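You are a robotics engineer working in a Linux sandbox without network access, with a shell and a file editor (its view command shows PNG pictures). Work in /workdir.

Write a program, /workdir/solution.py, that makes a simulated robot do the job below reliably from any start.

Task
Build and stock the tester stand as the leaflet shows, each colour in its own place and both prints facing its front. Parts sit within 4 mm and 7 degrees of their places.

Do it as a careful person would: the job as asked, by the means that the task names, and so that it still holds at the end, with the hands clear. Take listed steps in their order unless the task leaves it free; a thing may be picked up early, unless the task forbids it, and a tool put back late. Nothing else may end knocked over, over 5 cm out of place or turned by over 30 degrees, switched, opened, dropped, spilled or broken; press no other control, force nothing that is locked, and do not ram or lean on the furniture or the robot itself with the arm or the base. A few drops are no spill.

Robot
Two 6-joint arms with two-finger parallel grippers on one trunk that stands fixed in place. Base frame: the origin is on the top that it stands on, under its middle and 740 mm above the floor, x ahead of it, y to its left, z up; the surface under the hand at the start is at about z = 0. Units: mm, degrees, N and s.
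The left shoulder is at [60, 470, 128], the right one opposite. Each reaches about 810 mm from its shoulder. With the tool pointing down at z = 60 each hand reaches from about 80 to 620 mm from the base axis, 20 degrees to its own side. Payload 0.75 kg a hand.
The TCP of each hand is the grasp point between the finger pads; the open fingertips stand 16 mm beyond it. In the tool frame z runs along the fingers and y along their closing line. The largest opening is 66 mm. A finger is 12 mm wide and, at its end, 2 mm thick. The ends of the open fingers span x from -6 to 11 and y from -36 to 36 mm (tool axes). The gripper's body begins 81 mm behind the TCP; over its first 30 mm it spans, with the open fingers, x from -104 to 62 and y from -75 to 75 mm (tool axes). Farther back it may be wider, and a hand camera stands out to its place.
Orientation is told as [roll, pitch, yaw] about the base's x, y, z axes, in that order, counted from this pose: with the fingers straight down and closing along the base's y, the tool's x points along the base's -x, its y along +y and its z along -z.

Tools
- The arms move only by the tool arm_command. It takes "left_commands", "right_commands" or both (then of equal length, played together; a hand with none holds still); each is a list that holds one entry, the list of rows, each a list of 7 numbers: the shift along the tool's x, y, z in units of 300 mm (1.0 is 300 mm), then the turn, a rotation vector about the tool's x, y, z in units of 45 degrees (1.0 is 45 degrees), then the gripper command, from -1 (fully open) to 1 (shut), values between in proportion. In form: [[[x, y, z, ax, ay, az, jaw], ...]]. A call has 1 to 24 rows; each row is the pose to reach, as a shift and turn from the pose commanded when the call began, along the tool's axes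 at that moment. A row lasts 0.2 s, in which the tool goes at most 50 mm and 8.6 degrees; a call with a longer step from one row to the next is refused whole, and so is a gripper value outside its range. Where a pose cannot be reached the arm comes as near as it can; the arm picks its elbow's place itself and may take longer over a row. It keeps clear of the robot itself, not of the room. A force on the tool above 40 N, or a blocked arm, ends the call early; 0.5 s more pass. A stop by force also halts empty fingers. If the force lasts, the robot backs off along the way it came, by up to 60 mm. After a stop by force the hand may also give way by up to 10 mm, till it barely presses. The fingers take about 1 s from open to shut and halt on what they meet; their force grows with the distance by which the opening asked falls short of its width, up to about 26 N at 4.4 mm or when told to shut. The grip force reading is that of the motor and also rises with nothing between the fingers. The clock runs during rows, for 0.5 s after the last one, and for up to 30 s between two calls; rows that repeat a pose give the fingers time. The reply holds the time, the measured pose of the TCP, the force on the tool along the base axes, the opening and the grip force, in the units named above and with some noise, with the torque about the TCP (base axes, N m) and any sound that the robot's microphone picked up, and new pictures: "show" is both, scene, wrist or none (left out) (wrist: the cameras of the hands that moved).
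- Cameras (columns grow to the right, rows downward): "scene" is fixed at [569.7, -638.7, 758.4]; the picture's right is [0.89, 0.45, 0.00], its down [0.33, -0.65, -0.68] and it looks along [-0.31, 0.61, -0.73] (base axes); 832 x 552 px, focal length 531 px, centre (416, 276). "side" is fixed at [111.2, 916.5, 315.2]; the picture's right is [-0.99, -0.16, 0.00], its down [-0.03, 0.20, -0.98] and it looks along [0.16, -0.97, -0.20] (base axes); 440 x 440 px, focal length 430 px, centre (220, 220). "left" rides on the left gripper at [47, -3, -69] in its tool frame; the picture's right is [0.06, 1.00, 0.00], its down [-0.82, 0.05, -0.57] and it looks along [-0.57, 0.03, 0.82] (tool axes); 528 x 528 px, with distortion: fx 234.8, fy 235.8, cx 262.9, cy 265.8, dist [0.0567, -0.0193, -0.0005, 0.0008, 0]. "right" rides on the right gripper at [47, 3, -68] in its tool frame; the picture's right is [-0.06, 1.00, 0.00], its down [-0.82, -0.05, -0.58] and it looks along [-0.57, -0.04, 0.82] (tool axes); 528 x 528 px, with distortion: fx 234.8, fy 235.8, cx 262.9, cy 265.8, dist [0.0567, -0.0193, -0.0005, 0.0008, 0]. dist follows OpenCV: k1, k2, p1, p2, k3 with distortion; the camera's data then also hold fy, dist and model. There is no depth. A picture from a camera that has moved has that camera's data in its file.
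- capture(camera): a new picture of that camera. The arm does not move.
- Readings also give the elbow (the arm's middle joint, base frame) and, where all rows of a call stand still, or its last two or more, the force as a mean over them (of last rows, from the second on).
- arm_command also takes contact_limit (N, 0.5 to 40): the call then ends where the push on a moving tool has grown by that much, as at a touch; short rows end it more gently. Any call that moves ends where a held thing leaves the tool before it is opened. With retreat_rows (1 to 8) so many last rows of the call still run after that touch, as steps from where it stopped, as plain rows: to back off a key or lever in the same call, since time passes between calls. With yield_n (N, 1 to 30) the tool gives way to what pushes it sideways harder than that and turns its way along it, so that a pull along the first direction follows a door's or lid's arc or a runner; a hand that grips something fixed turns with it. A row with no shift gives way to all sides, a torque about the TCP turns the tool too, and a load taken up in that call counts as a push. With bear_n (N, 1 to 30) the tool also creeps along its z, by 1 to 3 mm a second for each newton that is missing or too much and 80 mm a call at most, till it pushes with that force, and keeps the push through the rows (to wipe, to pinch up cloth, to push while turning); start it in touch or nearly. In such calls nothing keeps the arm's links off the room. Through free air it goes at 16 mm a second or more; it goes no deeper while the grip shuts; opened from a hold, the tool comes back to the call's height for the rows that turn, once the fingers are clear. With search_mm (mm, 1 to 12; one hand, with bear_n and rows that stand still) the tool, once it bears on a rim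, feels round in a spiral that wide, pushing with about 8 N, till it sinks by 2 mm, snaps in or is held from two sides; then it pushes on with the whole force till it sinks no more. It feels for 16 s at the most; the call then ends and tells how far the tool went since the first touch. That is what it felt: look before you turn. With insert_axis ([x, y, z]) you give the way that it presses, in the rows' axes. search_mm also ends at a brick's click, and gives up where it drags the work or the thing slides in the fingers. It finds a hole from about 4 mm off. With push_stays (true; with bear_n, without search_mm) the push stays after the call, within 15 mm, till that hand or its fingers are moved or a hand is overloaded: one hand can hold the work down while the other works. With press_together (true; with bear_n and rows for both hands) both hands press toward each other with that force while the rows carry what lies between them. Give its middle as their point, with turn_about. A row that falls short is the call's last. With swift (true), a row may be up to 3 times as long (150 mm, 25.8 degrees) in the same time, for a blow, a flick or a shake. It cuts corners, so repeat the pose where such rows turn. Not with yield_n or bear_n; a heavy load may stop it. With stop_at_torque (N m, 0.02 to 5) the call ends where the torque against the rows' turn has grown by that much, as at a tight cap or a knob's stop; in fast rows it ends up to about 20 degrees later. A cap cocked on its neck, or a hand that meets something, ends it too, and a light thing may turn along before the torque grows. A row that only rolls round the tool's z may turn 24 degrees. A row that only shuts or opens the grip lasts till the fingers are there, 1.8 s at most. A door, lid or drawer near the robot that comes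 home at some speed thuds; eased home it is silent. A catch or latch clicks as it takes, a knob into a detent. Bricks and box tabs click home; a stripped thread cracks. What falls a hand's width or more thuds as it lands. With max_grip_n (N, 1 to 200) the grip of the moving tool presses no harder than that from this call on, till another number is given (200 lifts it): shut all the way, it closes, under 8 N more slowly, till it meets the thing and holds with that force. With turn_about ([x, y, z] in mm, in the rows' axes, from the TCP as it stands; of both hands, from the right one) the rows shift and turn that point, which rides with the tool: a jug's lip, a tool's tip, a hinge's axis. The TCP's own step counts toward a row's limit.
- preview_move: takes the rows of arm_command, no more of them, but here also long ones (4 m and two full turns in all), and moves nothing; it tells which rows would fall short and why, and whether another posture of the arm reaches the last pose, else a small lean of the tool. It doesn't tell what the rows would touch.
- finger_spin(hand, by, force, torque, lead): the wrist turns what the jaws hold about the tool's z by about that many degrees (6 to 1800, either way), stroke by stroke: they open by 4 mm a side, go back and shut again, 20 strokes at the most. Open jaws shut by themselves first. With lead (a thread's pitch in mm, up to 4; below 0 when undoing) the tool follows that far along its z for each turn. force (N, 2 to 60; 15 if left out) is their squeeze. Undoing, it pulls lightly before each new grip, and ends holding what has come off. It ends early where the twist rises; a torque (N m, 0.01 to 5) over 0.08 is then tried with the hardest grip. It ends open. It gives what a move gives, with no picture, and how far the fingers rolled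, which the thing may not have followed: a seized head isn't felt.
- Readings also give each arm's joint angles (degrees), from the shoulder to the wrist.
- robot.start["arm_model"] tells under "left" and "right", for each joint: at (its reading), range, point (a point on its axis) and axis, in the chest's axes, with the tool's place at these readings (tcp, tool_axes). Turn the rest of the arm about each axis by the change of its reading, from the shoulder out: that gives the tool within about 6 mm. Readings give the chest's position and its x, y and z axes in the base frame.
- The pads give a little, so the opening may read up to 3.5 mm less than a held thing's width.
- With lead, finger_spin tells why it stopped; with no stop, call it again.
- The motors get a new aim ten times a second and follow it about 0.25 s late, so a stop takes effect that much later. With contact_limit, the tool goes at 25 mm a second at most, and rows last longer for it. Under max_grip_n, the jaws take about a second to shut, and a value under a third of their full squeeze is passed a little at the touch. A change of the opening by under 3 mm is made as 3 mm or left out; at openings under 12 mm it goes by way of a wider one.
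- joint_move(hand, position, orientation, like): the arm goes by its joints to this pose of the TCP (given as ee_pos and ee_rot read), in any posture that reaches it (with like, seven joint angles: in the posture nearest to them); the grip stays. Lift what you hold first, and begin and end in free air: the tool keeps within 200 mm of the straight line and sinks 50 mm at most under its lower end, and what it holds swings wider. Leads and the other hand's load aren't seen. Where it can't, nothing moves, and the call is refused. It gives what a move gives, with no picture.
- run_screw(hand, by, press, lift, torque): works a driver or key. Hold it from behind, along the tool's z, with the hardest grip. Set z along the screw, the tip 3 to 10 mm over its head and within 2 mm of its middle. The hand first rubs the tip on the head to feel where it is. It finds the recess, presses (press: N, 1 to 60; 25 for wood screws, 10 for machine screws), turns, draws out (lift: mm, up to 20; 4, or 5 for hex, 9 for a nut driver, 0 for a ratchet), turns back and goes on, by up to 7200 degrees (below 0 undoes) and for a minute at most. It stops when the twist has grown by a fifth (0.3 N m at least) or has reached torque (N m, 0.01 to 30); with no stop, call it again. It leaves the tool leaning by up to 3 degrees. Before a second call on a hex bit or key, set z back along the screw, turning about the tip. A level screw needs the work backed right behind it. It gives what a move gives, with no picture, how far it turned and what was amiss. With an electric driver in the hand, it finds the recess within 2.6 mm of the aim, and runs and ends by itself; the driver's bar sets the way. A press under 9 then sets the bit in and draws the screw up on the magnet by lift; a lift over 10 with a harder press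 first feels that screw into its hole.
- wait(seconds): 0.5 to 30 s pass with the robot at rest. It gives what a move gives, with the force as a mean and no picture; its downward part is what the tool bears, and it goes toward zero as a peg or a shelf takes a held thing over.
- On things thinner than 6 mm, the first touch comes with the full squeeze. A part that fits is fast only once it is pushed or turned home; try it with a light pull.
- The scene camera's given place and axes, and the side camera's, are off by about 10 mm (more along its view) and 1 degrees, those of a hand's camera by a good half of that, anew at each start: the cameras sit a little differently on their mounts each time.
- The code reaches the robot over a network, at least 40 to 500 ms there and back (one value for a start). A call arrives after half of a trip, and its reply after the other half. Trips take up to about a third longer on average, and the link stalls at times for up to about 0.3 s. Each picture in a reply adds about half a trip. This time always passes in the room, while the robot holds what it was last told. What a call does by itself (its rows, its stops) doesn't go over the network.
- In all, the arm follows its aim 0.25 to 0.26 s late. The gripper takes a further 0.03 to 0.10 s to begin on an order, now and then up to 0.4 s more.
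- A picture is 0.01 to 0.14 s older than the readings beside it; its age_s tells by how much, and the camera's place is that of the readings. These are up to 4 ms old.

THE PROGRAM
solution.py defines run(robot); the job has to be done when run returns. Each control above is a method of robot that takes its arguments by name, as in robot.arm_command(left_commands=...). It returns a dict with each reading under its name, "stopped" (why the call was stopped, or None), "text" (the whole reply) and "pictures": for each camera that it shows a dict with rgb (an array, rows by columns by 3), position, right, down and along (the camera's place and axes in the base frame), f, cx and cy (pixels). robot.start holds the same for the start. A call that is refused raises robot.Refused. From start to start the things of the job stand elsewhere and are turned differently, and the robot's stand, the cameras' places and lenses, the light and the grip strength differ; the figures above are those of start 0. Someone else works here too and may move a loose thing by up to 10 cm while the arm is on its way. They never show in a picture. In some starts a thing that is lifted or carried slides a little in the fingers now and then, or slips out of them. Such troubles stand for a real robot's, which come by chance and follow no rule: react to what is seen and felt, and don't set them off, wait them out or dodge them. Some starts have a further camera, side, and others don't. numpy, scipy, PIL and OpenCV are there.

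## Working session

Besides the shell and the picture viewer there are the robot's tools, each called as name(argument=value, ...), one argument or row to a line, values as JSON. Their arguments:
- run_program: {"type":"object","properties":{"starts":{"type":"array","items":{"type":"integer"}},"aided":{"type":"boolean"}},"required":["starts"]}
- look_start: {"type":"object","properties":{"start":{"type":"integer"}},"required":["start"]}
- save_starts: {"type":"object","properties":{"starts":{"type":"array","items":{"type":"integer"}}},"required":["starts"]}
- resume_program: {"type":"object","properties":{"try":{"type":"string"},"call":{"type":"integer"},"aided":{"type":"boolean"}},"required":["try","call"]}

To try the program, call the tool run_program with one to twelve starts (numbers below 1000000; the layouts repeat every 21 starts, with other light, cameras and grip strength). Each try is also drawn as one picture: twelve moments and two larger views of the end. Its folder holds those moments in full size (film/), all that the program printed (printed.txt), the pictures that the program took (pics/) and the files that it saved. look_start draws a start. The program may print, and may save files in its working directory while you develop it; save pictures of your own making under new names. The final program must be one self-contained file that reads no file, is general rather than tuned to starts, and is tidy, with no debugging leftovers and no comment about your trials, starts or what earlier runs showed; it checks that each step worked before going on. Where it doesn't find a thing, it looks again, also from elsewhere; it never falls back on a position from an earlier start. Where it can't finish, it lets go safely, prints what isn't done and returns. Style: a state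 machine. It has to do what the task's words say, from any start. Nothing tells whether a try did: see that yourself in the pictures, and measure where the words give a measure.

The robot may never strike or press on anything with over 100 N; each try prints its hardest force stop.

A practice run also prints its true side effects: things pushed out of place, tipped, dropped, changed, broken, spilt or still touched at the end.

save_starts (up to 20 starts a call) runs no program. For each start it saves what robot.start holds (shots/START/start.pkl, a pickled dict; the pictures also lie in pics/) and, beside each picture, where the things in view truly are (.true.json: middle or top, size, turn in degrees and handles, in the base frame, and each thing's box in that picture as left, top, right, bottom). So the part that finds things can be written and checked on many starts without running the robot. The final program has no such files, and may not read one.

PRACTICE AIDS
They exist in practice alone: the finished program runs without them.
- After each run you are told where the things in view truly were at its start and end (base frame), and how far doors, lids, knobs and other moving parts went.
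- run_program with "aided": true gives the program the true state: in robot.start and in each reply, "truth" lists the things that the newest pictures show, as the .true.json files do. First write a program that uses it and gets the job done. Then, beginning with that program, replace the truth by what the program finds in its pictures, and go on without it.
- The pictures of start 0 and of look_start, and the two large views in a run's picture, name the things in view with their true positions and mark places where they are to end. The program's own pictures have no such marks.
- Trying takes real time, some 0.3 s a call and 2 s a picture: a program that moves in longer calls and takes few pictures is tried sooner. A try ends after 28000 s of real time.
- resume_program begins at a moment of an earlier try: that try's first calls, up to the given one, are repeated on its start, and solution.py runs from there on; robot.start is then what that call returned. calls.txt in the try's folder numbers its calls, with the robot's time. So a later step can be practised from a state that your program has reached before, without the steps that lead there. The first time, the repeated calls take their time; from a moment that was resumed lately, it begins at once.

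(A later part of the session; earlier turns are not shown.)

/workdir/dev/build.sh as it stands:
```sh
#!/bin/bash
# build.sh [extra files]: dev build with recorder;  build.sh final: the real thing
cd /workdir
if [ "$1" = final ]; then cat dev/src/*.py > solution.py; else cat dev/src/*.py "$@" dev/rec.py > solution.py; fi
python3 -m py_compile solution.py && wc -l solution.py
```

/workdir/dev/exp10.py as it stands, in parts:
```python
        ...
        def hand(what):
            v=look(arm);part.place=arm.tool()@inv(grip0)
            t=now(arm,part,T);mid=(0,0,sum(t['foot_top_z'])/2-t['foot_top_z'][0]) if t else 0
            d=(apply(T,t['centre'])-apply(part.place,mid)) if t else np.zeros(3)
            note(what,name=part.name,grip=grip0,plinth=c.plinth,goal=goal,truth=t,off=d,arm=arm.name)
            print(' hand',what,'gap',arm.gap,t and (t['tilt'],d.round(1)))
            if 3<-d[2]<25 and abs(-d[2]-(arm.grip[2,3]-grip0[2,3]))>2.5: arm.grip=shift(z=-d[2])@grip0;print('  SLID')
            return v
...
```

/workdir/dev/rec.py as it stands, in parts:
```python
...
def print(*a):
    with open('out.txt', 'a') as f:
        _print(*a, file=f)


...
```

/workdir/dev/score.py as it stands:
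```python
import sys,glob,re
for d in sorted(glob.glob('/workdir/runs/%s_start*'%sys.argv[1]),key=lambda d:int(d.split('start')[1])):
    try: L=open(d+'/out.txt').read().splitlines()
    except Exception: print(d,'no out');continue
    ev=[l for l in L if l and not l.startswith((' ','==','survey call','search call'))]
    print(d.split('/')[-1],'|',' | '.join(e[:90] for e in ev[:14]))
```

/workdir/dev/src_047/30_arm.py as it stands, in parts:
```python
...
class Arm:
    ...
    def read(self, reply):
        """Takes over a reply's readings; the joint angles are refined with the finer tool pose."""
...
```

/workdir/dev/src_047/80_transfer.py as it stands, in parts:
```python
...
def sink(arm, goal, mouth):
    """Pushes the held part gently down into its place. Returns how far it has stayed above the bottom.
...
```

```bash
cd /workdir && python3 - <<'E'
import glob,re
for d in sorted(glob.glob('runs/039_*')+glob.glob('runs/040_*')+glob.glob('runs/047_*')):
    L=open(d+'/out.txt').read().split('== front strip',1)
    if len(L)<2: continue
    t=L[1];head=t.split('\n')[0]
    sinks=re.findall(r' sink(.*)',t);hand=re.findall(r' hand \[(.*?)\]',t);hov=re.findall(r'calls \[(.*?)\]',t)
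    bad=[l for l in t.split('\n') if l.startswith(('insert','verify'))]
    print(d[-3:],re.sub(r' +',' ',head.split('seat')[0].replace('cost','').replace('tilt',''))[:30].ljust(30),'z%5.1f'%float(hand[0].split()[2]),sinks[0][:110],'BAD' if bad else '')
E
grep -n "^STRIP\|^HEADER" -A3 dev/src/50_parts.py | head -20; grep -n "^class Card" -A34 dev/src/50_parts.py
```

```text
160  left 1.4 0 [34. 0. 22.]       z -2.5  8.9(-4.6,-0.1) 8.9(-0.0,0.2) 0.8(1.0,0.3) -2.7(1.3,0.2) -2.9(1.4,0.3) 
161  left 1.4 0 [-34. 0. 22.]      z -5.8  10.6(4.7,-1.0) 9.2(-2.9,-0.8) 2.1(-3.0,-0.7) -1.3(-1.5,-0.1) -4.2(-0.2,-0.1) -7.3(0.2,-0.1) -7.6(0.2,-0.0) 
162  left 1.5 10 [34. 0. 22.]      z -0.3  9.6(-6.5,0.1) 8.6(1.4,0.2) 2.2(0.9,0.6) 0.7(1.4,0.4) 
163  left 1.4 0 [34. 0. 22.]       z -3.0  10.9(-5.3,0.3) 8.7(1.9,0.1) 1.6(2.1,0.0) -3.3(1.1,-0.0) -3.8(1.3,0.0) 
164  left 1.4 0 [34. 0. 22.]       z -1.2  7.3(-6.6,-0.4) 6.8(0.7,0.4) 0.9(1.3,-0.0) -1.4(1.2,-0.1) -1.7(1.6,0.2) 
165  left 1.4 0 [34. 0. 22.]       z -2.1  11.0(-6.5,-0.4) 10.0(2.0,0.2) 2.1(1.8,-0.2) -1.4(1.1,0.0) -1.6(1.3,0.3) 
166  left 1.4 0 [-34. 0. 22.]      z -0.2  10.6(5.1,0.1) 8.5(-1.8,-0.1) 1.4(-1.6,-0.2) 0.1(-1.8,-0.1) 
167  left 1.4 0 [-34. 0. 22.]      z -0.5  7.8(2.5,0.2) 8.5(-0.9,-0.4) 3.6(-1.3,-0.6) -2.0(-0.2,-0.3) -2.1(0.1,-0.0) 
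168  left 1.4 0 [34. 0. 22.]       z -2.0  7.2(-1.4,-0.2) 6.7(2.7,0.1) 2.1(2.9,0.4) 0.9(0.8,1.4) 
169  left 1.4 0 [-34. 0. 22.]      z -0.5  8.4(3.6,-0.1) 8.9(-1.6,0.1) 3.5(-1.7,-0.1) -1.2(-0.4,-0.8) -2.5(-0.4,-0.6) 
170  left 1.4 0 [34. 0. 22.]       z -0.2  11.5(-4.0,-0.0) 8.8(1.6,0.7) 4.6(2.7,0.4) 0.4(2.9,0.6) 0.4(2.9,0.6) 
171  left 1.5 10 [-34. 0. 22.]     z  7.7  11.0(3.9,-0.9) 9.8(-0.7,-0.1) 6.9(-1.8,-0.8) 5.8(-1.2,-0.7) -1.3(1.2,-0.6) -0.9(1.1,-0.5) 
172  left 1.4 0 [34. 0. 22.]       z -0.2  7.7(-4.3,0.3) 9.9(0.7,0.9) 3.8(0.9,0.5) -1.1(0.2,0.5) -1.3(-0.6,0.2) 
173  left 1.4 0 [-34. 0. 22.]      z  0.2  10.8(3.1,-0.3) 8.8(-0.7,-0.3) 3.2(-0.8,0.3) 0.8(0.8,0.4) 0.7(0.7,0.3) 
174  left 1.4 0 [-34. 0. 22.]      z -0.9  6.0(2.6,-0.3) 8.9(-0.6,-0.3) 3.9(-1.1,0.2) 0.7(0.8,0.6) 0.7(1.0,0.6) 
175  left 1.4 0 [-34. 0. 22.]      z -0.5  8.0(5.5,0.1) 8.2(-1.8,-0.2) 0.9(-1.9,-0.4) -0.8(-1.6,-0.5) -1.0(-1.5,-0.4) 
176  left 2.5 10 [-34. 0. 22.]     z  1.0  7.4(1.7,-0.1) 6.7(-1.0,0.5) 5.5(-1.2,0.4) -2.0(-1.1,0.4) -2.0(-1.0,0.1) 
177  left 1.4 0 [34. 0. 22.]       z -3.8  8.6(-6.0,0.8) 9.0(0.3,0.3) 2.0(0.7,0.3) 1.4(0.7,-0.3) 
178  left 1.4 0 [34. 0. 22.]       z -2.4  9.7(-5.8,-0.5) 8.5(1.6,-0.3) 1.3(1.3,-0.5) -0.6(1.3,-0.4) -0.9(1.8,-0.2) 
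179  left 1.4 0 [34. 0. 22.]       z -2.0  11.4(-4.5,0.2) 11.4(-1.4,-0.8) 5.8(0.1,-0.5) 1.6(-0.7,-1.0) 1.3(-0.6,-1.2) 
180  left 1.4 0 [-34. 0. 22.]      z -0.2  9.2(3.8,0.9) 8.2(-1.8,0.6) 3.4(-2.4,0.5) 2.0(-2.3,-0.5) 
181  left 1.4 0 [-34. 0. 22.]      z -1.5  7.7(2.9,-0.1) 7.9(-1.0,-0.8) 2.2(-1.4,-0.5) -0.0(-0.3,-0.4) 0.3(0.4,0.2) 
182  left 1.4 0 [-34. 0. 22.]      z -3.0  11.7(6.1,-0.8) 11.4(1.1,0.9) 5.5(1.0,0.9) 3.0(1.2,1.2) 2.9(0.9,1.3) 2.9(0.1,1.5) 2.7(-0.5,2.2) 2.1(-2.3,3.0) 
183  left 1.5 10 [34. 0. 22.]      z -3.0  11.1(-4.7,0.7) 8.0(2.8,-0.2) 1.8(2.1,0.5) -2.9(2.0,0.4) -3.8(2.6,0.3) 
208  left 1.4 0 [-34. 0. 22.]      z -1.0  11.3(3.7,0.3) 8.2(-1.7,-0.0) 3.1(-2.4,-0.2) 1.9(-2.7,-0.1) 
209  left 1.4 0 [-34. 0. 22.]      z -5.5  8.7(2.3,0.3) 9.0(-3.6,1.1) 7.0(-1.7,2.5) 4.7(0.2,2.1) 3.9(1.5,2.6) 4.1(3.0,2.6) 4.1(3.7,2.8) 4.3(5.4,3.8) 4.3 BAD
210  left 1.4 0 [34. 0. 22.]       z -2.4  7.4(-4.6,-0.3) 7.8(1.1,-0.1) 2.2(1.1,-0.1) -0.5(0.2,0.4) -0.3(-0.2,0.6) 
211  left 1.4 0 [-34. 0. 22.]      z  0.1  9.6(3.3,0.2) 8.3(-0.4,0.3) 3.3(-0.7,0.1) 0.5(0.8,-0.9) 0.5(0.8,-0.7) 
212  left 1.4 0 [34. 0. 22.]       z -1.5  8.9(-5.8,-0.6) 8.1(0.7,0.2) 0.9(1.6,-0.0) -0.4(1.8,0.2) 
213  left 1.5 10 [-34. 0. 22.]     z  6.5  7.5(3.2,0.2) 6.8(-0.6,0.9) 2.3(-1.5,0.9) -0.2(-0.0,-0.1) -0.2(0.6,-0.7) 
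214  left 1.4 0 [34. 0. 22.]       z  0.7  8.2(-3.2,-0.1) 8.7(1.1,1.0) 2.3(1.6,1.1) -0.9(0.4,0.3) -0.7(-0.2,0.1) 
215  left 1.4 0 [-34. 0. 22.]      z -1.4  7.2(3.0,-0.3) 8.6(-1.3,-0.6) 3.9(-1.6,-0.1) -1.0(-0.5,-0.1) -1.0(-0.3,0.3) 
216  left 1.4 0 [-34. 0. 22.]      z -0.6  7.3(1.8,0.1) 10.7(-1.3,-0.2) 4.5(-1.7,0.3) 0.7(-0.0,0.6) 0.7(0.2,0.9) 
217  left 1.4 0 [34. 0. 22.]       z -0.4  7.1(-1.7,0.0) 9.3(1.2,0.1) 3.9(1.6,-0.1) 0.0(0.8,-0.2) 0.1(0.2,-0.2) 
218  left 2.3 10 [-34. 0. 22.]     z -1.0  7.9(1.3,0.1) 6.3(-0.5,0.5) 3.4(-0.4,0.5) -0.8(1.1,-0.6) -0.6(1.2,-0.4) 
219  left 1.4 0 [34. 0. 22.]       z -0.0  14.7(-7.6,-2.4) 15.0(-7.2,-3.2) 14.9(-7.0,-3.4) 14.9(-6.6,-3.4) BAD
309:HEADER, STRIP = Card(135, 20, SLOT_FLOOR), Card(36, 14, STRIP_FLOOR, aside=(0, 14, 12))
310-RACK_KINDS = dict(zip(RACK_PLACES, (PANEL, PANEL, STRIP, HEADER)))
311-
312-
253:class Card(Kind):
254-    """A white board whose print is on its -y face. It goes in with the corner next to the grip first."""
255-
256-    shortfall, tolerance, pivots = 4.5, (1.8, 0.6, 2.0), np.arange(1.5, 13, 1.5)
257-    RISE = 11.5
258-
259-    def __init__(self, height, bite, floor, aside=None):
260-        self.height, self.depth, self.aside = height, PLINTH_TOP - floor, aside
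261-        self.solids = (block(170, 4, 0, height),)
262-        choices = [(pinch((x, 0, height - bite), azimuth, tilt), abs(x) / 25 + tilt_cost(tilt))
263-                   for azimuth in (0, 180) for x in (0, -34, 34, -50, 50, -60, 60) for tilt in range(-50, 41, 10)]
264-        if height > 100:
265-            # Where the foot of a tall card is shows only to a camera beyond one of its ends.
266-            choices = [(grip, cost + 6 * (abs(apply(grip, CAMERA)[0]) < 100)) for grip, cost in choices]
267-        self.holds = (Hold(4, 6, 4, choices),)
268-
269-    def sway(self, eye):
270-        return float(abs(eye[0]) > 98)
271-
272-    def is_telling(self, eyes):
273-        return eyes[..., 1] < -0.15 * norm(eyes)
274-
275-    def entering(self, grips):
276-        return np.where(grips[..., :1, 3:] > 0, self.cocked(1, self.RISE), self.cocked(-1, self.RISE))
277-
278-    def seatings(self):
279-        astray = [shift(x=-side * overhang) @ self.cocked(side, self.depth)
280-                  for side in (-1, 1) for overhang in (2, 7, 13)]
281-        astray += [shift(x, 0, self.depth) for x in (-5, 5)]
282-        home = (np.eye(4), spread((0.8, 0.5, 0.8), (1.5, 0.4, 0.3)))
283-        return [home] + [(offset, spread((3, 0.5, 1), (1.5, 1, 0.3))) for offset in astray]
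284-
285-    def edges(self, eye, colour):
286-        edges = box_edges(self.solids[0], eye, BRIGHT, creases=1.0, step=7.0)
287-        is_kept, is_short, (x, y, z) = edges[:, 9:12].any(1), abs(edges[:, 4]) > 0.5, edges[:, :3].T
```

```bash
cd /workdir && awk 'length>120' dev/src/*.py; dev/build.sh dev/spy.py; cp -r dev/src dev/src_048
```

```text
2828 solution.py
```

run_program(
  starts=[220,221,222,223,224,225,226,227,228,229,230,231],
)

```text
start 220: the program ran to its end; ended at 1339 s after 580 calls; force stops 0; side effects: none; picture: runs/048_start220/film.png
truly, at the start (base frame, mm): tester plinth middle [320.0, 59.0, 11.0], turned -91.0 degrees; side panel middle [266.0, 340.0, 38.0], turned -90.0 degrees; side panel middle [266.0, 260.0, 38.0], turned -90.0 degrees; header card middle [431.0, 300.0, 72.0], turned -90.0 degrees; front strip middle [356.0, 300.0, 22.0], turned -90.0 degrees; lipstick deck middle [451.0, -193.0, 17.0], turned -80.0 degrees; beige lipstick middle [319.0, -158.0, 37.0], turned -42.0 degrees; pink lipstick middle [149.0, -163.0, 37.0], turned -39.0 degrees; orange lipstick middle [439.0, -34.0, 37.0], turned -50.0 degrees; red lipstick middle [230.0, -158.0, 37.0], turned 22.0 degrees; purple lipstick middle [156.0, -218.0, 37.0], turned -13.0 degrees; brown lipstick middle [314.0, -100.0, 37.0], turned 74.0 degrees; green balm pot middle [350.0, -235.0, 14.0], turned 16.0 degrees; yellow balm pot middle [269.0, -297.0, 14.0], turned 131.0 degrees; blue balm pot middle [486.0, -375.0, 14.0], turned 146.0 degrees; wooden rest middle [451.0, -193.0, 7.0], turned -80.0 degrees
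truly, at the end (base frame, mm): tester plinth middle [322.0, 57.0, 11.0], turned -91.0 degrees; side panel middle [341.0, 161.0, 40.0], turned -91.0 degrees; side panel middle [338.0, -47.0, 40.0], turned -91.0 degrees; header card middle [386.0, 57.0, 74.0], turned -91.0 degrees; front strip middle [254.0, 58.0, 30.0], turned -91.0 degrees; lipstick deck middle [340.0, 57.0, 65.0], turned -91.0 degrees; beige lipstick middle [341.0, 135.0, 54.0], turned -91.0 degrees; pink lipstick middle [341.0, 104.0, 54.0], turned 180.0 degrees; orange lipstick middle [341.0, 72.0, 54.0], turned -91.0 degrees; red lipstick middle [340.0, 43.0, 54.0], turned -91.0 degrees; purple lipstick middle [340.0, 12.0, 54.0], turned -1.0 degrees; brown lipstick middle [340.0, -19.0, 54.0], turned 179.0 degrees; green balm pot middle [285.0, 126.0, 30.0], turned -134.0 degrees; yellow balm pot middle [284.0, 59.0, 30.0], turned 71.0 degrees; blue balm pot middle [284.0, -10.0, 30.0], turned -109.0 degrees; round overcap middle [256.0, 577.0, 15.0], turned -90.0 degrees
calls 581 pictures 129 cpu 179 t 1339.3

start 221: the program ran to its end; ended at 1365 s after 509 calls; force stops 0; side effects: none; picture: runs/048_start221/film.png
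truly, at the start (base frame, mm): tester plinth middle [271.0, 98.0, 11.0], turned -4.0 degrees; side panel middle [166.0, 340.0, 38.0], turned -90.0 degrees; side panel middle [166.0, 260.0, 38.0], turned -90.0 degrees; header card middle [331.0, 300.0, 72.0], turned -90.0 degrees; front strip middle [256.0, 300.0, 22.0], turned -90.0 degrees; lipstick deck middle [357.0, -201.0, 17.0], turned -88.0 degrees; beige lipstick middle [63.0, -103.0, 37.0], turned 139.0 degrees; pink lipstick middle [201.0, -348.0, 37.0], turned 129.0 degrees; orange lipstick middle [309.0, -42.0, 37.0], turned 156.0 degrees; red lipstick middle [224.0, -15.0, 37.0], turned 20.0 degrees; purple lipstick middle [251.0, -344.0, 37.0], turned -175.0 degrees; brown lipstick middle [163.0, -236.0, 37.0], turned -75.0 degrees; green balm pot middle [176.0, -182.0, 14.0], turned -96.0 degrees; yellow balm pot middle [-21.0, -240.0, 14.0], turned 53.0 degrees; blue balm pot middle [148.0, -301.0, 14.0], turned -80.0 degrees; wooden rest middle [357.0, -201.0, 7.0], turned -88.0 degrees
truly, at the end (base frame, mm): tester plinth middle [275.0, 100.0, 11.0], turned -5.0 degrees; side panel middle [173.0, 126.0, 40.0], turned -5.0 degrees; side panel middle [380.0, 109.0, 40.0], turned -5.0 degrees; header card middle [280.0, 161.0, 74.0], turned -5.0 degrees; front strip middle [270.0, 32.0, 30.0], turned -5.0 degrees; lipstick deck middle [277.0, 118.0, 65.0], turned 175.0 degrees; beige lipstick middle [200.0, 124.0, 54.0], turned 175.0 degrees; pink lipstick middle [231.0, 122.0, 54.0], turned 175.0 degrees; orange lipstick middle [262.0, 118.0, 54.0], turned 85.0 degrees; red lipstick middle [292.0, 116.0, 54.0], turned -5.0 degrees; purple lipstick middle [323.0, 114.0, 54.0], turned -5.0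 degrees; brown lipstick middle [354.0, 111.0, 54.0], turned -5.0 degrees; green balm pot middle [204.0, 68.0, 30.0], turned -86.0 degrees; yellow balm pot middle [272.0, 63.0, 30.0], turned 33.0 degrees; blue balm pot middle [340.0, 57.0, 30.0], turned 78.0 degrees; round overcap middle [268.0, 582.0, 15.0], turned -90.0 degrees
calls 510 pictures 132 cpu 170 t 1364.8

start 222: the program ran to its end; ended at 1105 s after 478 calls; force stops 0; side effects: none; picture: runs/048_start222/film.png
truly, at the start (base frame, mm): tester plinth middle [257.0, 34.0, 11.0], turned 14.0 degrees; side panel middle [266.0, 340.0, 38.0], turned -90.0 degrees; side panel middle [266.0, 260.0, 38.0], turned -90.0 degrees; header card middle [431.0, 300.0, 72.0], turned -90.0 degrees; front strip middle [356.0, 300.0, 22.0], turned -90.0 degrees; lipstick deck middle [466.0, -206.0, 17.0], turned -90.0 degrees; beige lipstick middle [510.0, -375.0, 37.0], turned 20.0 degrees; pink lipstick middle [366.0, -156.0, 37.0], turned -55.0 degrees; orange lipstick middle [249.0, -197.0, 37.0], turned 44.0 degrees; red lipstick middle [336.0, 190.0, 37.0], turned 150.0 degrees; purple lipstick middle [293.0, -230.0, 37.0], turned 50.0 degrees; brown lipstick middle [139.0, -116.0, 37.0], turned 44.0 degrees; green balm pot middle [473.0, 15.0, 14.0], turned 57.0 degrees; yellow balm pot middle [108.0, -240.0, 14.0], turned -72.0 degrees; blue balm pot middle [309.0, -378.0, 14.0], turned 137.0 degrees; wooden rest middle [466.0, -206.0, 7.0], turned -90.0 degrees
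truly, at the end (base frame, mm): tester plinth middle [258.0, 35.0, 11.0], turned 14.0 degrees; side panel middle [152.0, 27.0, 40.0], turned 14.0 degrees; side panel middle [354.0, 78.0, 40.0], turned 14.0 degrees; header card middle [242.0, 97.0, 74.0], turned 14.0 degrees; front strip middle [275.0, -31.0, 30.0], turned 14.0 degrees; lipstick deck middle [253.0, 53.0, 65.0], turned 14.0 degrees; beige lipstick middle [178.0, 34.0, 54.0], turned 104.0 degrees; pink lipstick middle [209.0, 42.0, 54.0], turned 14.0 degrees; orange lipstick middle [238.0, 49.0, 54.0], turned 14.0 degrees; red lipstick middle [268.0, 56.0, 54.0], turned 104.0 degrees; purple lipstick middle [299.0, 65.0, 54.0], turned 14.0 degrees; brown lipstick middle [329.0, 71.0, 54.0], turned 104.0 degrees; green balm pot middle [201.0, -18.0, 30.0], turned 101.0 degrees; yellow balm pot middle [267.0, -2.0, 30.0], turned 47.0 degrees; blue balm pot middle [333.0, 15.0, 30.0], turned -44.0 degrees; round overcap middle [256.0, 577.0, 15.0], turned -90.0 degrees
calls 479 pictures 122 cpu 162 t 1105.0

start 223: the program ran to its end; ended at 1224 s after 485 calls; force stops 0; side effects: none; picture: runs/048_start223/film.png
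truly, at the start (base frame, mm): tester plinth middle [313.0, 9.0, 11.0], turned -90.0 degrees; side panel middle [266.0, 340.0, 38.0], turned -90.0 degrees; side panel middle [266.0, 260.0, 38.0], turned -90.0 degrees; header card middle [431.0, 300.0, 72.0], turned -90.0 degrees; front strip middle [356.0, 300.0, 22.0], turned -90.0 degrees; lipstick deck middle [468.0, -201.0, 17.0], turned -90.0 degrees; beige lipstick middle [391.0, -243.0, 37.0], turned -150.0 degrees; pink lipstick middle [450.0, -39.0, 37.0], turned 8.0 degrees; orange lipstick middle [169.0, -207.0, 37.0], turned -124.0 degrees; red lipstick middle [292.0, -309.0, 37.0], turned -67.0 degrees; purple lipstick middle [94.0, 30.0, 37.0], turned -50.0 degrees; brown lipstick middle [165.0, -2.0, 37.0], turned -144.0 degrees; green balm pot middle [404.0, -369.0, 14.0], turned 130.0 degrees; yellow balm pot middle [141.0, -315.0, 14.0], turned 53.0 degrees; blue balm pot middle [325.0, -412.0, 14.0], turned 26.0 degrees; wooden rest middle [468.0, -201.0, 7.0], turned -90.0 degrees
truly, at the end (base frame, mm): tester plinth middle [314.0, 9.0, 11.0], turned -90.0 degrees; side panel middle [331.0, 113.0, 40.0], turned -90.0 degrees; side panel middle [332.0, -95.0, 40.0], turned 90.0 degrees; header card middle [378.0, 9.0, 74.0], turned -90.0 degrees; front strip middle [246.0, 8.0, 30.0], turned -90.0 degrees; lipstick deck middle [332.0, 10.0, 65.0], turned 90.0 degrees; beige lipstick middle [332.0, 87.0, 54.0], turned -90.0 degrees; pink lipstick middle [332.0, 56.0, 54.0], turned 90.0 degrees; orange lipstick middle [332.0, 26.0, 54.0], turned -90.0 degrees; red lipstick middle [332.0, -5.0, 54.0], turned 90.0 degrees; purple lipstick middle [333.0, -36.0, 54.0], turned -180.0 degrees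; brown lipstick middle [333.0, -67.0, 54.0], turned 90.0 degrees; green balm pot middle [276.0, 77.0, 30.0], turned 117.0 degrees; yellow balm pot middle [276.0, 8.0, 30.0], turned 143.0 degrees; blue balm pot middle [277.0, -59.0, 30.0], turned 101.0 degrees; round overcap middle [256.0, 577.0, 15.0], turned -90.0 degrees
calls 486 pictures 124 cpu 161 t 1224.0

start 224: the program ran to its end; ended at 1239 s after 532 calls; force stops 0; side effects: none; picture: runs/048_start224/film.png
truly, at the start (base frame, mm): tester plinth middle [213.0, 106.0, 11.0], turned 179.0 degrees; side panel middle [166.0, 340.0, 38.0], turned -90.0 degrees; side panel middle [166.0, 260.0, 38.0], turned -90.0 degrees; header card middle [331.0, 300.0, 72.0], turned -90.0 degrees; front strip middle [256.0, 300.0, 22.0], turned -90.0 degrees; lipstick deck middle [339.0, -198.0, 17.0], turned -85.0 degrees; beige lipstick middle [237.0, -258.0, 37.0], turned 17.0 degrees; pink lipstick middle [230.0, -23.0, 37.0], turned 39.0 degrees; orange lipstick middle [189.0, -75.0, 37.0], turned -77.0 degrees; red lipstick middle [114.0, -70.0, 37.0], turned 47.0 degrees; purple lipstick middle [320.0, -8.0, 37.0], turned 21.0 degrees; brown lipstick middle [438.0, -204.0, 37.0], turned 135.0 degrees; green balm pot middle [390.0, 60.0, 14.0], turned -162.0 degrees; yellow balm pot middle [303.0, -383.0, 14.0], turned 166.0 degrees; blue balm pot middle [198.0, -314.0, 14.0], turned 152.0 degrees; wooden rest middle [339.0, -198.0, 7.0], turned -85.0 degrees
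truly, at the end (base frame, mm): tester plinth middle [214.0, 111.0, 11.0], turned 179.0 degrees; side panel middle [110.0, 95.0, 40.0], turned -1.0 degrees; side panel middle [318.0, 92.0, 40.0], turned -1.0 degrees; header card middle [213.0, 47.0, 74.0], turned 179.0 degrees; front strip middle [215.0, 179.0, 30.0], turned 179.0 degrees; lipstick deck middle [214.0, 93.0, 65.0], turned -1.0 degrees; beige lipstick middle [292.0, 92.0, 54.0], turned 179.0 degrees; pink lipstick middle [260.0, 93.0, 54.0], turned 179.0 degrees; orange lipstick middle [229.0, 92.0, 54.0], turned 89.0 degrees; red lipstick middle [199.0, 93.0, 54.0], turned -91.0 degrees; purple lipstick middle [168.0, 94.0, 54.0], turned -91.0 degrees; brown lipstick middle [137.0, 95.0, 54.0], turned -91.0 degrees; green balm pot middle [283.0, 148.0, 30.0], turned -29.0 degrees; yellow balm pot middle [215.0, 149.0, 30.0], turned 55.0 degrees; blue balm pot middle [146.0, 149.0, 30.0], turned 120.0 degrees; round overcap middle [268.0, 582.0, 15.0], turned -90.0 degrees
calls 533 pictures 130 cpu 284 t 1238.5

start 225: the program ran to its end; ended at 1231 s after 499 calls; force stops 0; side effects: none; picture: runs/048_start225/film.png
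truly, at the start (base frame, mm): tester plinth middle [182.0, -24.0, 11.0], turned -70.0 degrees; side panel middle [216.0, 290.0, 38.0], turned -90.0 degrees; side panel middle [216.0, 210.0, 38.0], turned -90.0 degrees; header card middle [381.0, 250.0, 72.0], turned -90.0 degrees; front strip middle [306.0, 250.0, 22.0], turned -90.0 degrees; lipstick deck middle [382.0, -248.0, 17.0], turned -85.0 degrees; beige lipstick middle [97.0, -238.0, 37.0], turned -55.0 degrees; pink lipstick middle [524.0, -338.0, 37.0], turned 80.0 degrees; orange lipstick middle [403.0, -74.0, 37.0], turned 117.0 degrees; red lipstick middle [388.0, 39.0, 37.0], turned 129.0 degrees; purple lipstick middle [244.0, -228.0, 37.0], turned -89.0 degrees; brown lipstick middle [311.0, -235.0, 37.0], turned 5.0 degrees; green balm pot middle [343.0, -55.0, 14.0], turned 65.0 degrees; yellow balm pot middle [312.0, -413.0, 14.0], turned 66.0 degrees; blue balm pot middle [162.0, -238.0, 14.0], turned 56.0 degrees; wooden rest middle [382.0, -248.0, 7.0], turned -85.0 degrees
truly, at the end (base frame, mm): tester plinth middle [182.0, -25.0, 11.0], turned -70.0 degrees; side panel middle [163.0, 79.0, 40.0], turned -70.0 degrees; side panel middle [235.0, -117.0, 40.0], turned 110.0 degrees; header card middle [242.0, -3.0, 74.0], turned -70.0 degrees; front strip middle [118.0, -48.0, 30.0], turned -70.0 degrees; lipstick deck middle [198.0, -19.0, 65.0], turned -70.0 degrees; beige lipstick middle [172.0, 53.0, 54.0], turned 20.0 degrees; pink lipstick middle [183.0, 24.0, 54.0], turned 110.0 degrees; orange lipstick middle [194.0, -4.0, 54.0], turned 110.0 degrees; red lipstick middle [203.0, -34.0, 54.0], turned -160.0 degrees; purple lipstick middle [215.0, -62.0, 54.0], turned -160.0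 degrees; brown lipstick middle [226.0, -91.0, 54.0], turned 20.0 degrees; green balm pot middle [123.0, 26.0, 30.0], turned -79.0 degrees; yellow balm pot middle [146.0, -38.0, 30.0], turned 162.0 degrees; blue balm pot middle [170.0, -102.0, 30.0], turned 91.0 degrees; round overcap middle [262.0, 531.0, 15.0], turned -90.0 degrees
calls 500 pictures 128 cpu 181 t 1230.3

start 226: the program ran to its end; ended at 1107 s after 490 calls; force stops 0; side effects: none; picture: runs/048_start226/film.png
truly, at the start (base frame, mm): tester plinth middle [288.0, 5.0, 11.0], turned -87.0 degrees; side panel middle [266.0, 290.0, 38.0], turned -90.0 degrees; side panel middle [266.0, 210.0, 38.0], turned -90.0 degrees; header card middle [431.0, 250.0, 72.0], turned -90.0 degrees; front strip middle [356.0, 250.0, 22.0], turned -90.0 degrees; lipstick deck middle [428.0, -225.0, 17.0], turned -94.0 degrees; beige lipstick middle [195.0, -323.0, 37.0], turned 148.0 degrees; pink lipstick middle [267.0, -282.0, 37.0], turned 91.0 degrees; orange lipstick middle [299.0, -339.0, 37.0], turned 54.0 degrees; red lipstick middle [443.0, -74.0, 37.0], turned -167.0 degrees; purple lipstick middle [229.0, -220.0, 37.0], turned -161.0 degrees; brown lipstick middle [583.0, -262.0, 37.0], turned 78.0 degrees; green balm pot middle [243.0, -162.0, 14.0], turned 106.0 degrees; yellow balm pot middle [460.0, -410.0, 14.0], turned 24.0 degrees; blue balm pot middle [304.0, -201.0, 14.0], turned -177.0 degrees; wooden rest middle [428.0, -225.0, 7.0], turned -94.0 degrees
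truly, at the end (base frame, mm): tester plinth middle [290.0, 4.0, 11.0], turned -87.0 degrees; side panel middle [303.0, 109.0, 40.0], turned -87.0 degrees; side panel middle [314.0, -98.0, 40.0], turned 93.0 degrees; header card middle [354.0, 7.0, 74.0], turned -87.0 degrees; front strip middle [222.0, 1.0, 30.0], turned -87.0 degrees; lipstick deck middle [309.0, 6.0, 65.0], turned -87.0 degrees; beige lipstick middle [304.0, 84.0, 54.0], turned -177.0 degrees; pink lipstick middle [306.0, 53.0, 54.0], turned 3.0 degrees; orange lipstick middle [307.0, 21.0, 54.0], turned 93.0 degrees; red lipstick middle [309.0, -9.0, 54.0], turned 93.0 degrees; purple lipstick middle [311.0, -40.0, 54.0], turned -177.0 degrees; brown lipstick middle [313.0, -71.0, 54.0], turned -87.0 degrees; green balm pot middle [249.0, 71.0, 30.0], turned 34.0 degrees; yellow balm pot middle [253.0, 3.0, 30.0], turned 116.0 degrees; blue balm pot middle [256.0, -65.0, 30.0], turned -145.0 degrees; round overcap middle [256.0, 527.0, 15.0], turned -90.0 degrees
calls 491 pictures 123 cpu 199 t 1106.8

start 227: the program ran to its end; ended at 1125 s after 500 calls; force stops 0; side effects: none; picture: runs/048_start227/film.png
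truly, at the start (base frame, mm): tester plinth middle [292.0, 41.0, 11.0], turned -92.0 degrees; side panel middle [266.0, 340.0, 38.0], turned -90.0 degrees; side panel middle [266.0, 260.0, 38.0], turned -90.0 degrees; header card middle [431.0, 300.0, 72.0], turned -90.0 degrees; front strip middle [356.0, 300.0, 22.0], turned -90.0 degrees; lipstick deck middle [460.0, -141.0, 17.0], turned -95.0 degrees; beige lipstick middle [388.0, -257.0, 37.0], turned -119.0 degrees; pink lipstick middle [434.0, -316.0, 37.0], turned -148.0 degrees; orange lipstick middle [277.0, -286.0, 37.0], turned 58.0 degrees; red lipstick middle [362.0, -192.0, 37.0], turned -91.0 degrees; purple lipstick middle [108.0, -96.0, 37.0], turned 150.0 degrees; brown lipstick middle [106.0, -52.0, 37.0], turned 118.0 degrees; green balm pot middle [120.0, -288.0, 14.0], turned -41.0 degrees; yellow balm pot middle [291.0, -166.0, 14.0], turned 42.0 degrees; blue balm pot middle [259.0, -349.0, 14.0], turned 34.0 degrees; wooden rest middle [460.0, -141.0, 7.0], turned -95.0 degrees
truly, at the end (base frame, mm): tester plinth middle [292.0, 42.0, 11.0], turned -92.0 degrees; side panel middle [314.0, 145.0, 40.0], turned -92.0 degrees; side panel middle [306.0, -63.0, 40.0], turned 88.0 degrees; header card middle [356.0, 39.0, 74.0], turned -92.0 degrees; front strip middle [224.0, 44.0, 30.0], turned -92.0 degrees; lipstick deck middle [310.0, 41.0, 65.0], turned 88.0 degrees; beige lipstick middle [313.0, 119.0, 54.0], turned 178.0 degrees; pink lipstick middle [311.0, 88.0, 54.0], turned -92.0 degrees; orange lipstick middle [311.0, 57.0, 54.0], turned 178.0 degrees; red lipstick middle [309.0, 26.0, 54.0], turned 88.0 degrees; purple lipstick middle [309.0, -5.0, 54.0], turned 178.0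 degrees; brown lipstick middle [308.0, -36.0, 54.0], turned -92.0 degrees; green balm pot middle [257.0, 111.0, 30.0], turned 21.0 degrees; yellow balm pot middle [254.0, 44.0, 30.0], turned 77.0 degrees; blue balm pot middle [252.0, -24.0, 30.0], turned 93.0 degrees; round overcap middle [256.0, 577.0, 15.0], turned -90.0 degrees
calls 501 pictures 134 cpu 172 t 1124.7

start 228: the program ran to its end; ended at 1160 s after 514 calls; force stops 0; side effects: none; picture: runs/048_start228/film.png
truly, at the start (base frame, mm): tester plinth middle [311.0, 40.0, 11.0], turned -90.0 degrees; side panel middle [266.0, 340.0, 38.0], turned -90.0 degrees; side panel middle [266.0, 260.0, 38.0], turned -90.0 degrees; header card middle [431.0, 300.0, 72.0], turned -90.0 degrees; front strip middle [356.0, 300.0, 22.0], turned -90.0 degrees; lipstick deck middle [443.0, -190.0, 17.0], turned -94.0 degrees; beige lipstick middle [202.0, -73.0, 37.0], turned 81.0 degrees; pink lipstick middle [244.0, -309.0, 37.0], turned -147.0 degrees; orange lipstick middle [199.0, 16.0, 37.0], turned -112.0 degrees; red lipstick middle [404.0, -369.0, 37.0], turned 66.0 degrees; purple lipstick middle [467.0, -13.0, 37.0], turned 46.0 degrees; brown lipstick middle [465.0, 146.0, 37.0], turned -47.0 degrees; green balm pot middle [537.0, -259.0, 14.0], turned 48.0 degrees; yellow balm pot middle [183.0, -302.0, 14.0], turned -16.0 degrees; blue balm pot middle [141.0, -103.0, 14.0], turned 44.0 degrees; wooden rest middle [443.0, -190.0, 7.0], turned -94.0 degrees
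truly, at the end (base frame, mm): tester plinth middle [312.0, 40.0, 11.0], turned -90.0 degrees; side panel middle [331.0, 144.0, 40.0], turned -90.0 degrees; side panel middle [330.0, -64.0, 40.0], turned 90.0 degrees; header card middle [379.0, 40.0, 74.0], turned -90.0 degrees; front strip middle [245.0, 40.0, 30.0], turned -90.0 degrees; lipstick deck middle [331.0, 41.0, 65.0], turned 90.0 degrees; beige lipstick middle [331.0, 119.0, 54.0], turned 90.0 degrees; pink lipstick middle [331.0, 88.0, 54.0], turned -90.0 degrees; orange lipstick middle [330.0, 56.0, 54.0], turned -90.0 degrees; red lipstick middle [331.0, 26.0, 54.0], turned -90.0 degrees; purple lipstick middle [331.0, -5.0, 54.0], turned 90.0 degrees; brown lipstick middle [330.0, -38.0, 54.0], turned -90.0 degrees; green balm pot middle [274.0, 108.0, 30.0], turned 53.0 degrees; yellow balm pot middle [275.0, 40.0, 30.0], turned 19.0 degrees; blue balm pot middle [274.0, -27.0, 30.0], turned 28.0 degrees; round overcap middle [256.0, 577.0, 15.0], turned -90.0 degrees
calls 515 pictures 122 cpu 157 t 1159.6

start 229: the program ran to its end; ended at 1607 s after 593 calls; force stops 0; side effects: none; picture: runs/048_start229/film.png
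truly, at the start (base frame, mm): tester plinth middle [258.0, 54.0, 11.0], turned 93.0 degrees; side panel middle [216.0, 340.0, 38.0], turned -90.0 degrees; side panel middle [216.0, 260.0, 38.0], turned -90.0 degrees; header card middle [381.0, 300.0, 72.0], turned -90.0 degrees; front strip middle [306.0, 300.0, 22.0], turned -90.0 degrees; lipstick deck middle [409.0, -214.0, 17.0], turned -78.0 degrees; beige lipstick middle [324.0, -120.0, 37.0], turned 147.0 degrees; pink lipstick middle [410.0, 71.0, 37.0], turned -100.0 degrees; orange lipstick middle [116.0, 43.0, 37.0], turned -13.0 degrees; red lipstick middle [437.0, 11.0, 37.0], turned 56.0 degrees; purple lipstick middle [378.0, -31.0, 37.0], turned -38.0 degrees; brown lipstick middle [306.0, -261.0, 37.0], turned -13.0 degrees; green balm pot middle [117.0, -23.0, 14.0], turned -159.0 degrees; yellow balm pot middle [105.0, -308.0, 14.0], turned 45.0 degrees; blue balm pot middle [257.0, -345.0, 14.0], turned -134.0 degrees; wooden rest middle [409.0, -214.0, 7.0], turned -78.0 degrees
truly, at the end (base frame, mm): tester plinth middle [259.0, 53.0, 11.0], turned 93.0 degrees; side panel middle [236.0, 157.0, 40.0], turned -87.0 degrees; side panel middle [246.0, -51.0, 40.0], turned -87.0 degrees; header card middle [195.0, 50.0, 74.0], turned 93.0 degrees; front strip middle [327.0, 56.0, 30.0], turned 93.0 degrees; lipstick deck middle [242.0, 53.0, 65.0], turned -87.0 degrees; beige lipstick middle [245.0, -24.0, 54.0], turned -177.0 degrees; pink lipstick middle [243.0, 7.0, 54.0], turned -177.0 degrees; orange lipstick middle [242.0, 37.0, 54.0], turned -87.0 degrees; red lipstick middle [241.0, 67.0, 54.0], turned 3.0 degrees; purple lipstick middle [239.0, 99.0, 54.0], turned -87.0 degrees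; brown lipstick middle [238.0, 131.0, 54.0], turned -87.0 degrees; green balm pot middle [300.0, -12.0, 30.0], turned 68.0 degrees; yellow balm pot middle [296.0, 56.0, 30.0], turned 120.0 degrees; blue balm pot middle [294.0, 123.0, 30.0], turned -162.0 degrees; round overcap middle [262.0, 581.0, 15.0], turned -90.0 degrees
calls 594 pictures 150 cpu 308 t 1606.4

start 230: the program ran to its end; ended at 1134 s after 502 calls; force stops 0; side effects: none; picture: runs/048_start230/film.png
truly, at the start (base frame, mm): tester plinth middle [363.0, 11.0, 11.0], turned -86.0 degrees; side panel middle [216.0, 290.0, 38.0], turned -90.0 degrees; side panel middle [216.0, 210.0, 38.0], turned -90.0 degrees; header card middle [381.0, 250.0, 72.0], turned -90.0 degrees; front strip middle [306.0, 250.0, 22.0], turned -90.0 degrees; lipstick deck middle [401.0, -245.0, 17.0], turned -90.0 degrees; beige lipstick middle [286.0, -282.0, 37.0], turned 87.0 degrees; pink lipstick middle [202.0, -17.0, 37.0], turned 46.0 degrees; orange lipstick middle [250.0, 22.0, 37.0], turned 37.0 degrees; red lipstick middle [7.0, -235.0, 37.0], turned 173.0 degrees; purple lipstick middle [240.0, -127.0, 37.0], turned -3.0 degrees; brown lipstick middle [193.0, -303.0, 37.0], turned 50.0 degrees; green balm pot middle [232.0, -379.0, 14.0], turned -53.0 degrees; yellow balm pot middle [195.0, -180.0, 14.0], turned 108.0 degrees; blue balm pot middle [326.0, -360.0, 14.0], turned 153.0 degrees; leaflet middle [569.0, -35.0, 133.0], turned -90.0 degrees
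truly, at the end (base frame, mm): tester plinth middle [363.0, 11.0, 11.0], turned -86.0 degrees; side panel middle [374.0, 116.0, 40.0], turned 94.0 degrees; side panel middle [388.0, -91.0, 40.0], turned -86.0 degrees; header card middle [429.0, 15.0, 74.0], turned -86.0 degrees; front strip middle [296.0, 6.0, 30.0], turned -86.0 degrees; lipstick deck middle [382.0, 12.0, 65.0], turned 94.0 degrees; beige lipstick middle [376.0, 90.0, 54.0], turned 4.0 degrees; pink lipstick middle [379.0, 58.0, 54.0], turned 94.0 degrees; orange lipstick middle [380.0, 28.0, 54.0], turned -86.0 degrees; red lipstick middle [383.0, -2.0, 54.0], turned -176.0 degrees; purple lipstick middle [385.0, -33.0, 54.0], turned 94.0 degrees; brown lipstick middle [387.0, -65.0, 54.0], turned 4.0 degrees; green balm pot middle [321.0, 77.0, 30.0], turned 176.0 degrees; yellow balm pot middle [326.0, 9.0, 30.0], turned 97.0 degrees; blue balm pot middle [331.0, -59.0, 30.0], turned -143.0 degrees; round overcap middle [262.0, 531.0, 15.0], turned -90.0 degrees
calls 503 pictures 135 cpu 171 t 1133.7

start 231: the program ran to its end; ended at 1358 s after 532 calls; force stops 0; side effects: none; picture: runs/048_start231/film.png
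truly, at the start (base frame, mm): tester plinth middle [319.0, 80.0, 11.0], turned 166.0 degrees; side panel middle [266.0, 340.0, 38.0], turned -90.0 degrees; side panel middle [266.0, 260.0, 38.0], turned -90.0 degrees; header card middle [431.0, 300.0, 72.0], turned -90.0 degrees; front strip middle [356.0, 300.0, 22.0], turned -90.0 degrees; lipstick deck middle [430.0, -257.0, 17.0], turned -105.0 degrees; beige lipstick middle [410.0, -76.0, 37.0], turned 106.0 degrees; pink lipstick middle [154.0, -94.0, 37.0], turned -122.0 degrees; orange lipstick middle [129.0, -136.0, 37.0], turned -53.0 degrees; red lipstick middle [88.0, -274.0, 37.0], turned -135.0 degrees; purple lipstick middle [69.0, -180.0, 37.0], turned -110.0 degrees; brown lipstick middle [221.0, -180.0, 37.0], turned 126.0 degrees; green balm pot middle [584.0, -211.0, 14.0], turned -85.0 degrees; yellow balm pot middle [258.0, -325.0, 14.0], turned 178.0 degrees; blue balm pot middle [314.0, -121.0, 14.0], turned -85.0 degrees; wooden rest middle [430.0, -257.0, 7.0], turned -105.0 degrees
truly, at the end (base frame, mm): tester plinth middle [322.0, 86.0, 11.0], turned 167.0 degrees; side panel middle [217.0, 92.0, 40.0], turned -13.0 degrees; side panel middle [420.0, 45.0, 40.0], turned 167.0 degrees; header card middle [307.0, 24.0, 74.0], turned 167.0 degrees; front strip middle [338.0, 152.0, 30.0], turned 167.0 degrees; lipstick deck middle [318.0, 68.0, 65.0], turned -13.0 degrees; beige lipstick middle [395.0, 51.0, 54.0], turned 167.0 degrees; pink lipstick middle [364.0, 58.0, 54.0], turned 167.0 degrees; orange lipstick middle [333.0, 65.0, 54.0], turned -103.0 degrees; red lipstick middle [303.0, 72.0, 54.0], turned -13.0 degrees; purple lipstick middle [273.0, 78.0, 54.0], turned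 -13.0 degrees; brown lipstick middle [242.0, 85.0, 54.0], turned -13.0 degrees; green balm pot middle [398.0, 107.0, 30.0], turned -64.0 degrees; yellow balm pot middle [331.0, 122.0, 30.0], turned 90.0 degrees; blue balm pot middle [265.0, 138.0, 30.0], turned -97.0 degrees; round overcap middle [256.0, 577.0, 15.0], turned -90.0 degrees
calls 533 pictures 130 cpu 252 t 1357.5
```

```bash
cd /workdir && python3 dev/score.py 048 | cut -c1-400; grep -c LOST runs/048_*/out.txt | grep -v ":0"
```

```text
048_start220 | insert: the first side panel has stopped 9 mm above its seat | verify: the left arm was stopped: stopped in row 14 (left hand): the arm was blocked; the  | approach: the left arm was stopped: stopped in row 22 (left hand): the arm was blocked; th | The tester stand is built and stocked.
048_start221 | insert: the header card has stopped 7 mm above its seat | verify: the header card does not sit right | The tester stand is built and stocked.
048_start222 | The tester stand is built and stocked.
048_start223 | insert: the header card has not found its slot | The tester stand is built and stocked.
048_start224 | The tester stand is built and stocked.
048_start225 | The tester stand is built and stocked.
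048_start226 | The tester stand is built and stocked.
048_start227 | carry: the right arm was stopped: stopped in row 6 (right hand): the held thing left the t | approach: the yellow balm pot is not where it was | The tester stand is built and stocked.
048_start228 | The tester stand is built and stocked.
048_start229 | The tester stand is built and stocked.
048_start230 | approach: the first side panel is not where it was | The tester stand is built and stocked.
048_start231 | The tester stand is built and stocked.
runs/048_start229/out.txt:12
```

```bash
cd /workdir; ls runs | tail -15; wc -l runs/048_start220/out.txt runs/048_start229/out.txt; grep -n -i -E "blocked|stall|setback|stopped" runs/048_start220/out.txt | head -20
```

```text
047_start217
047_start218
047_start219
048_start220
048_start221
048_start222
048_start223
048_start224
048_start225
048_start226
048_start227
048_start228
048_start229
048_start230
048_start231
  236 runs/048_start220/out.txt
  247 runs/048_start229/out.txt
  483 total
15:insert: the first side panel has stopped 9 mm above its seat
22:verify: the left arm was stopped: stopped in row 14 (left hand): the arm was blocked; the commanded pose is now the measured one
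24:approach: the left arm was stopped: stopped in row 22 (left hand): the arm was blocked; the commanded pose is now the measured one
```

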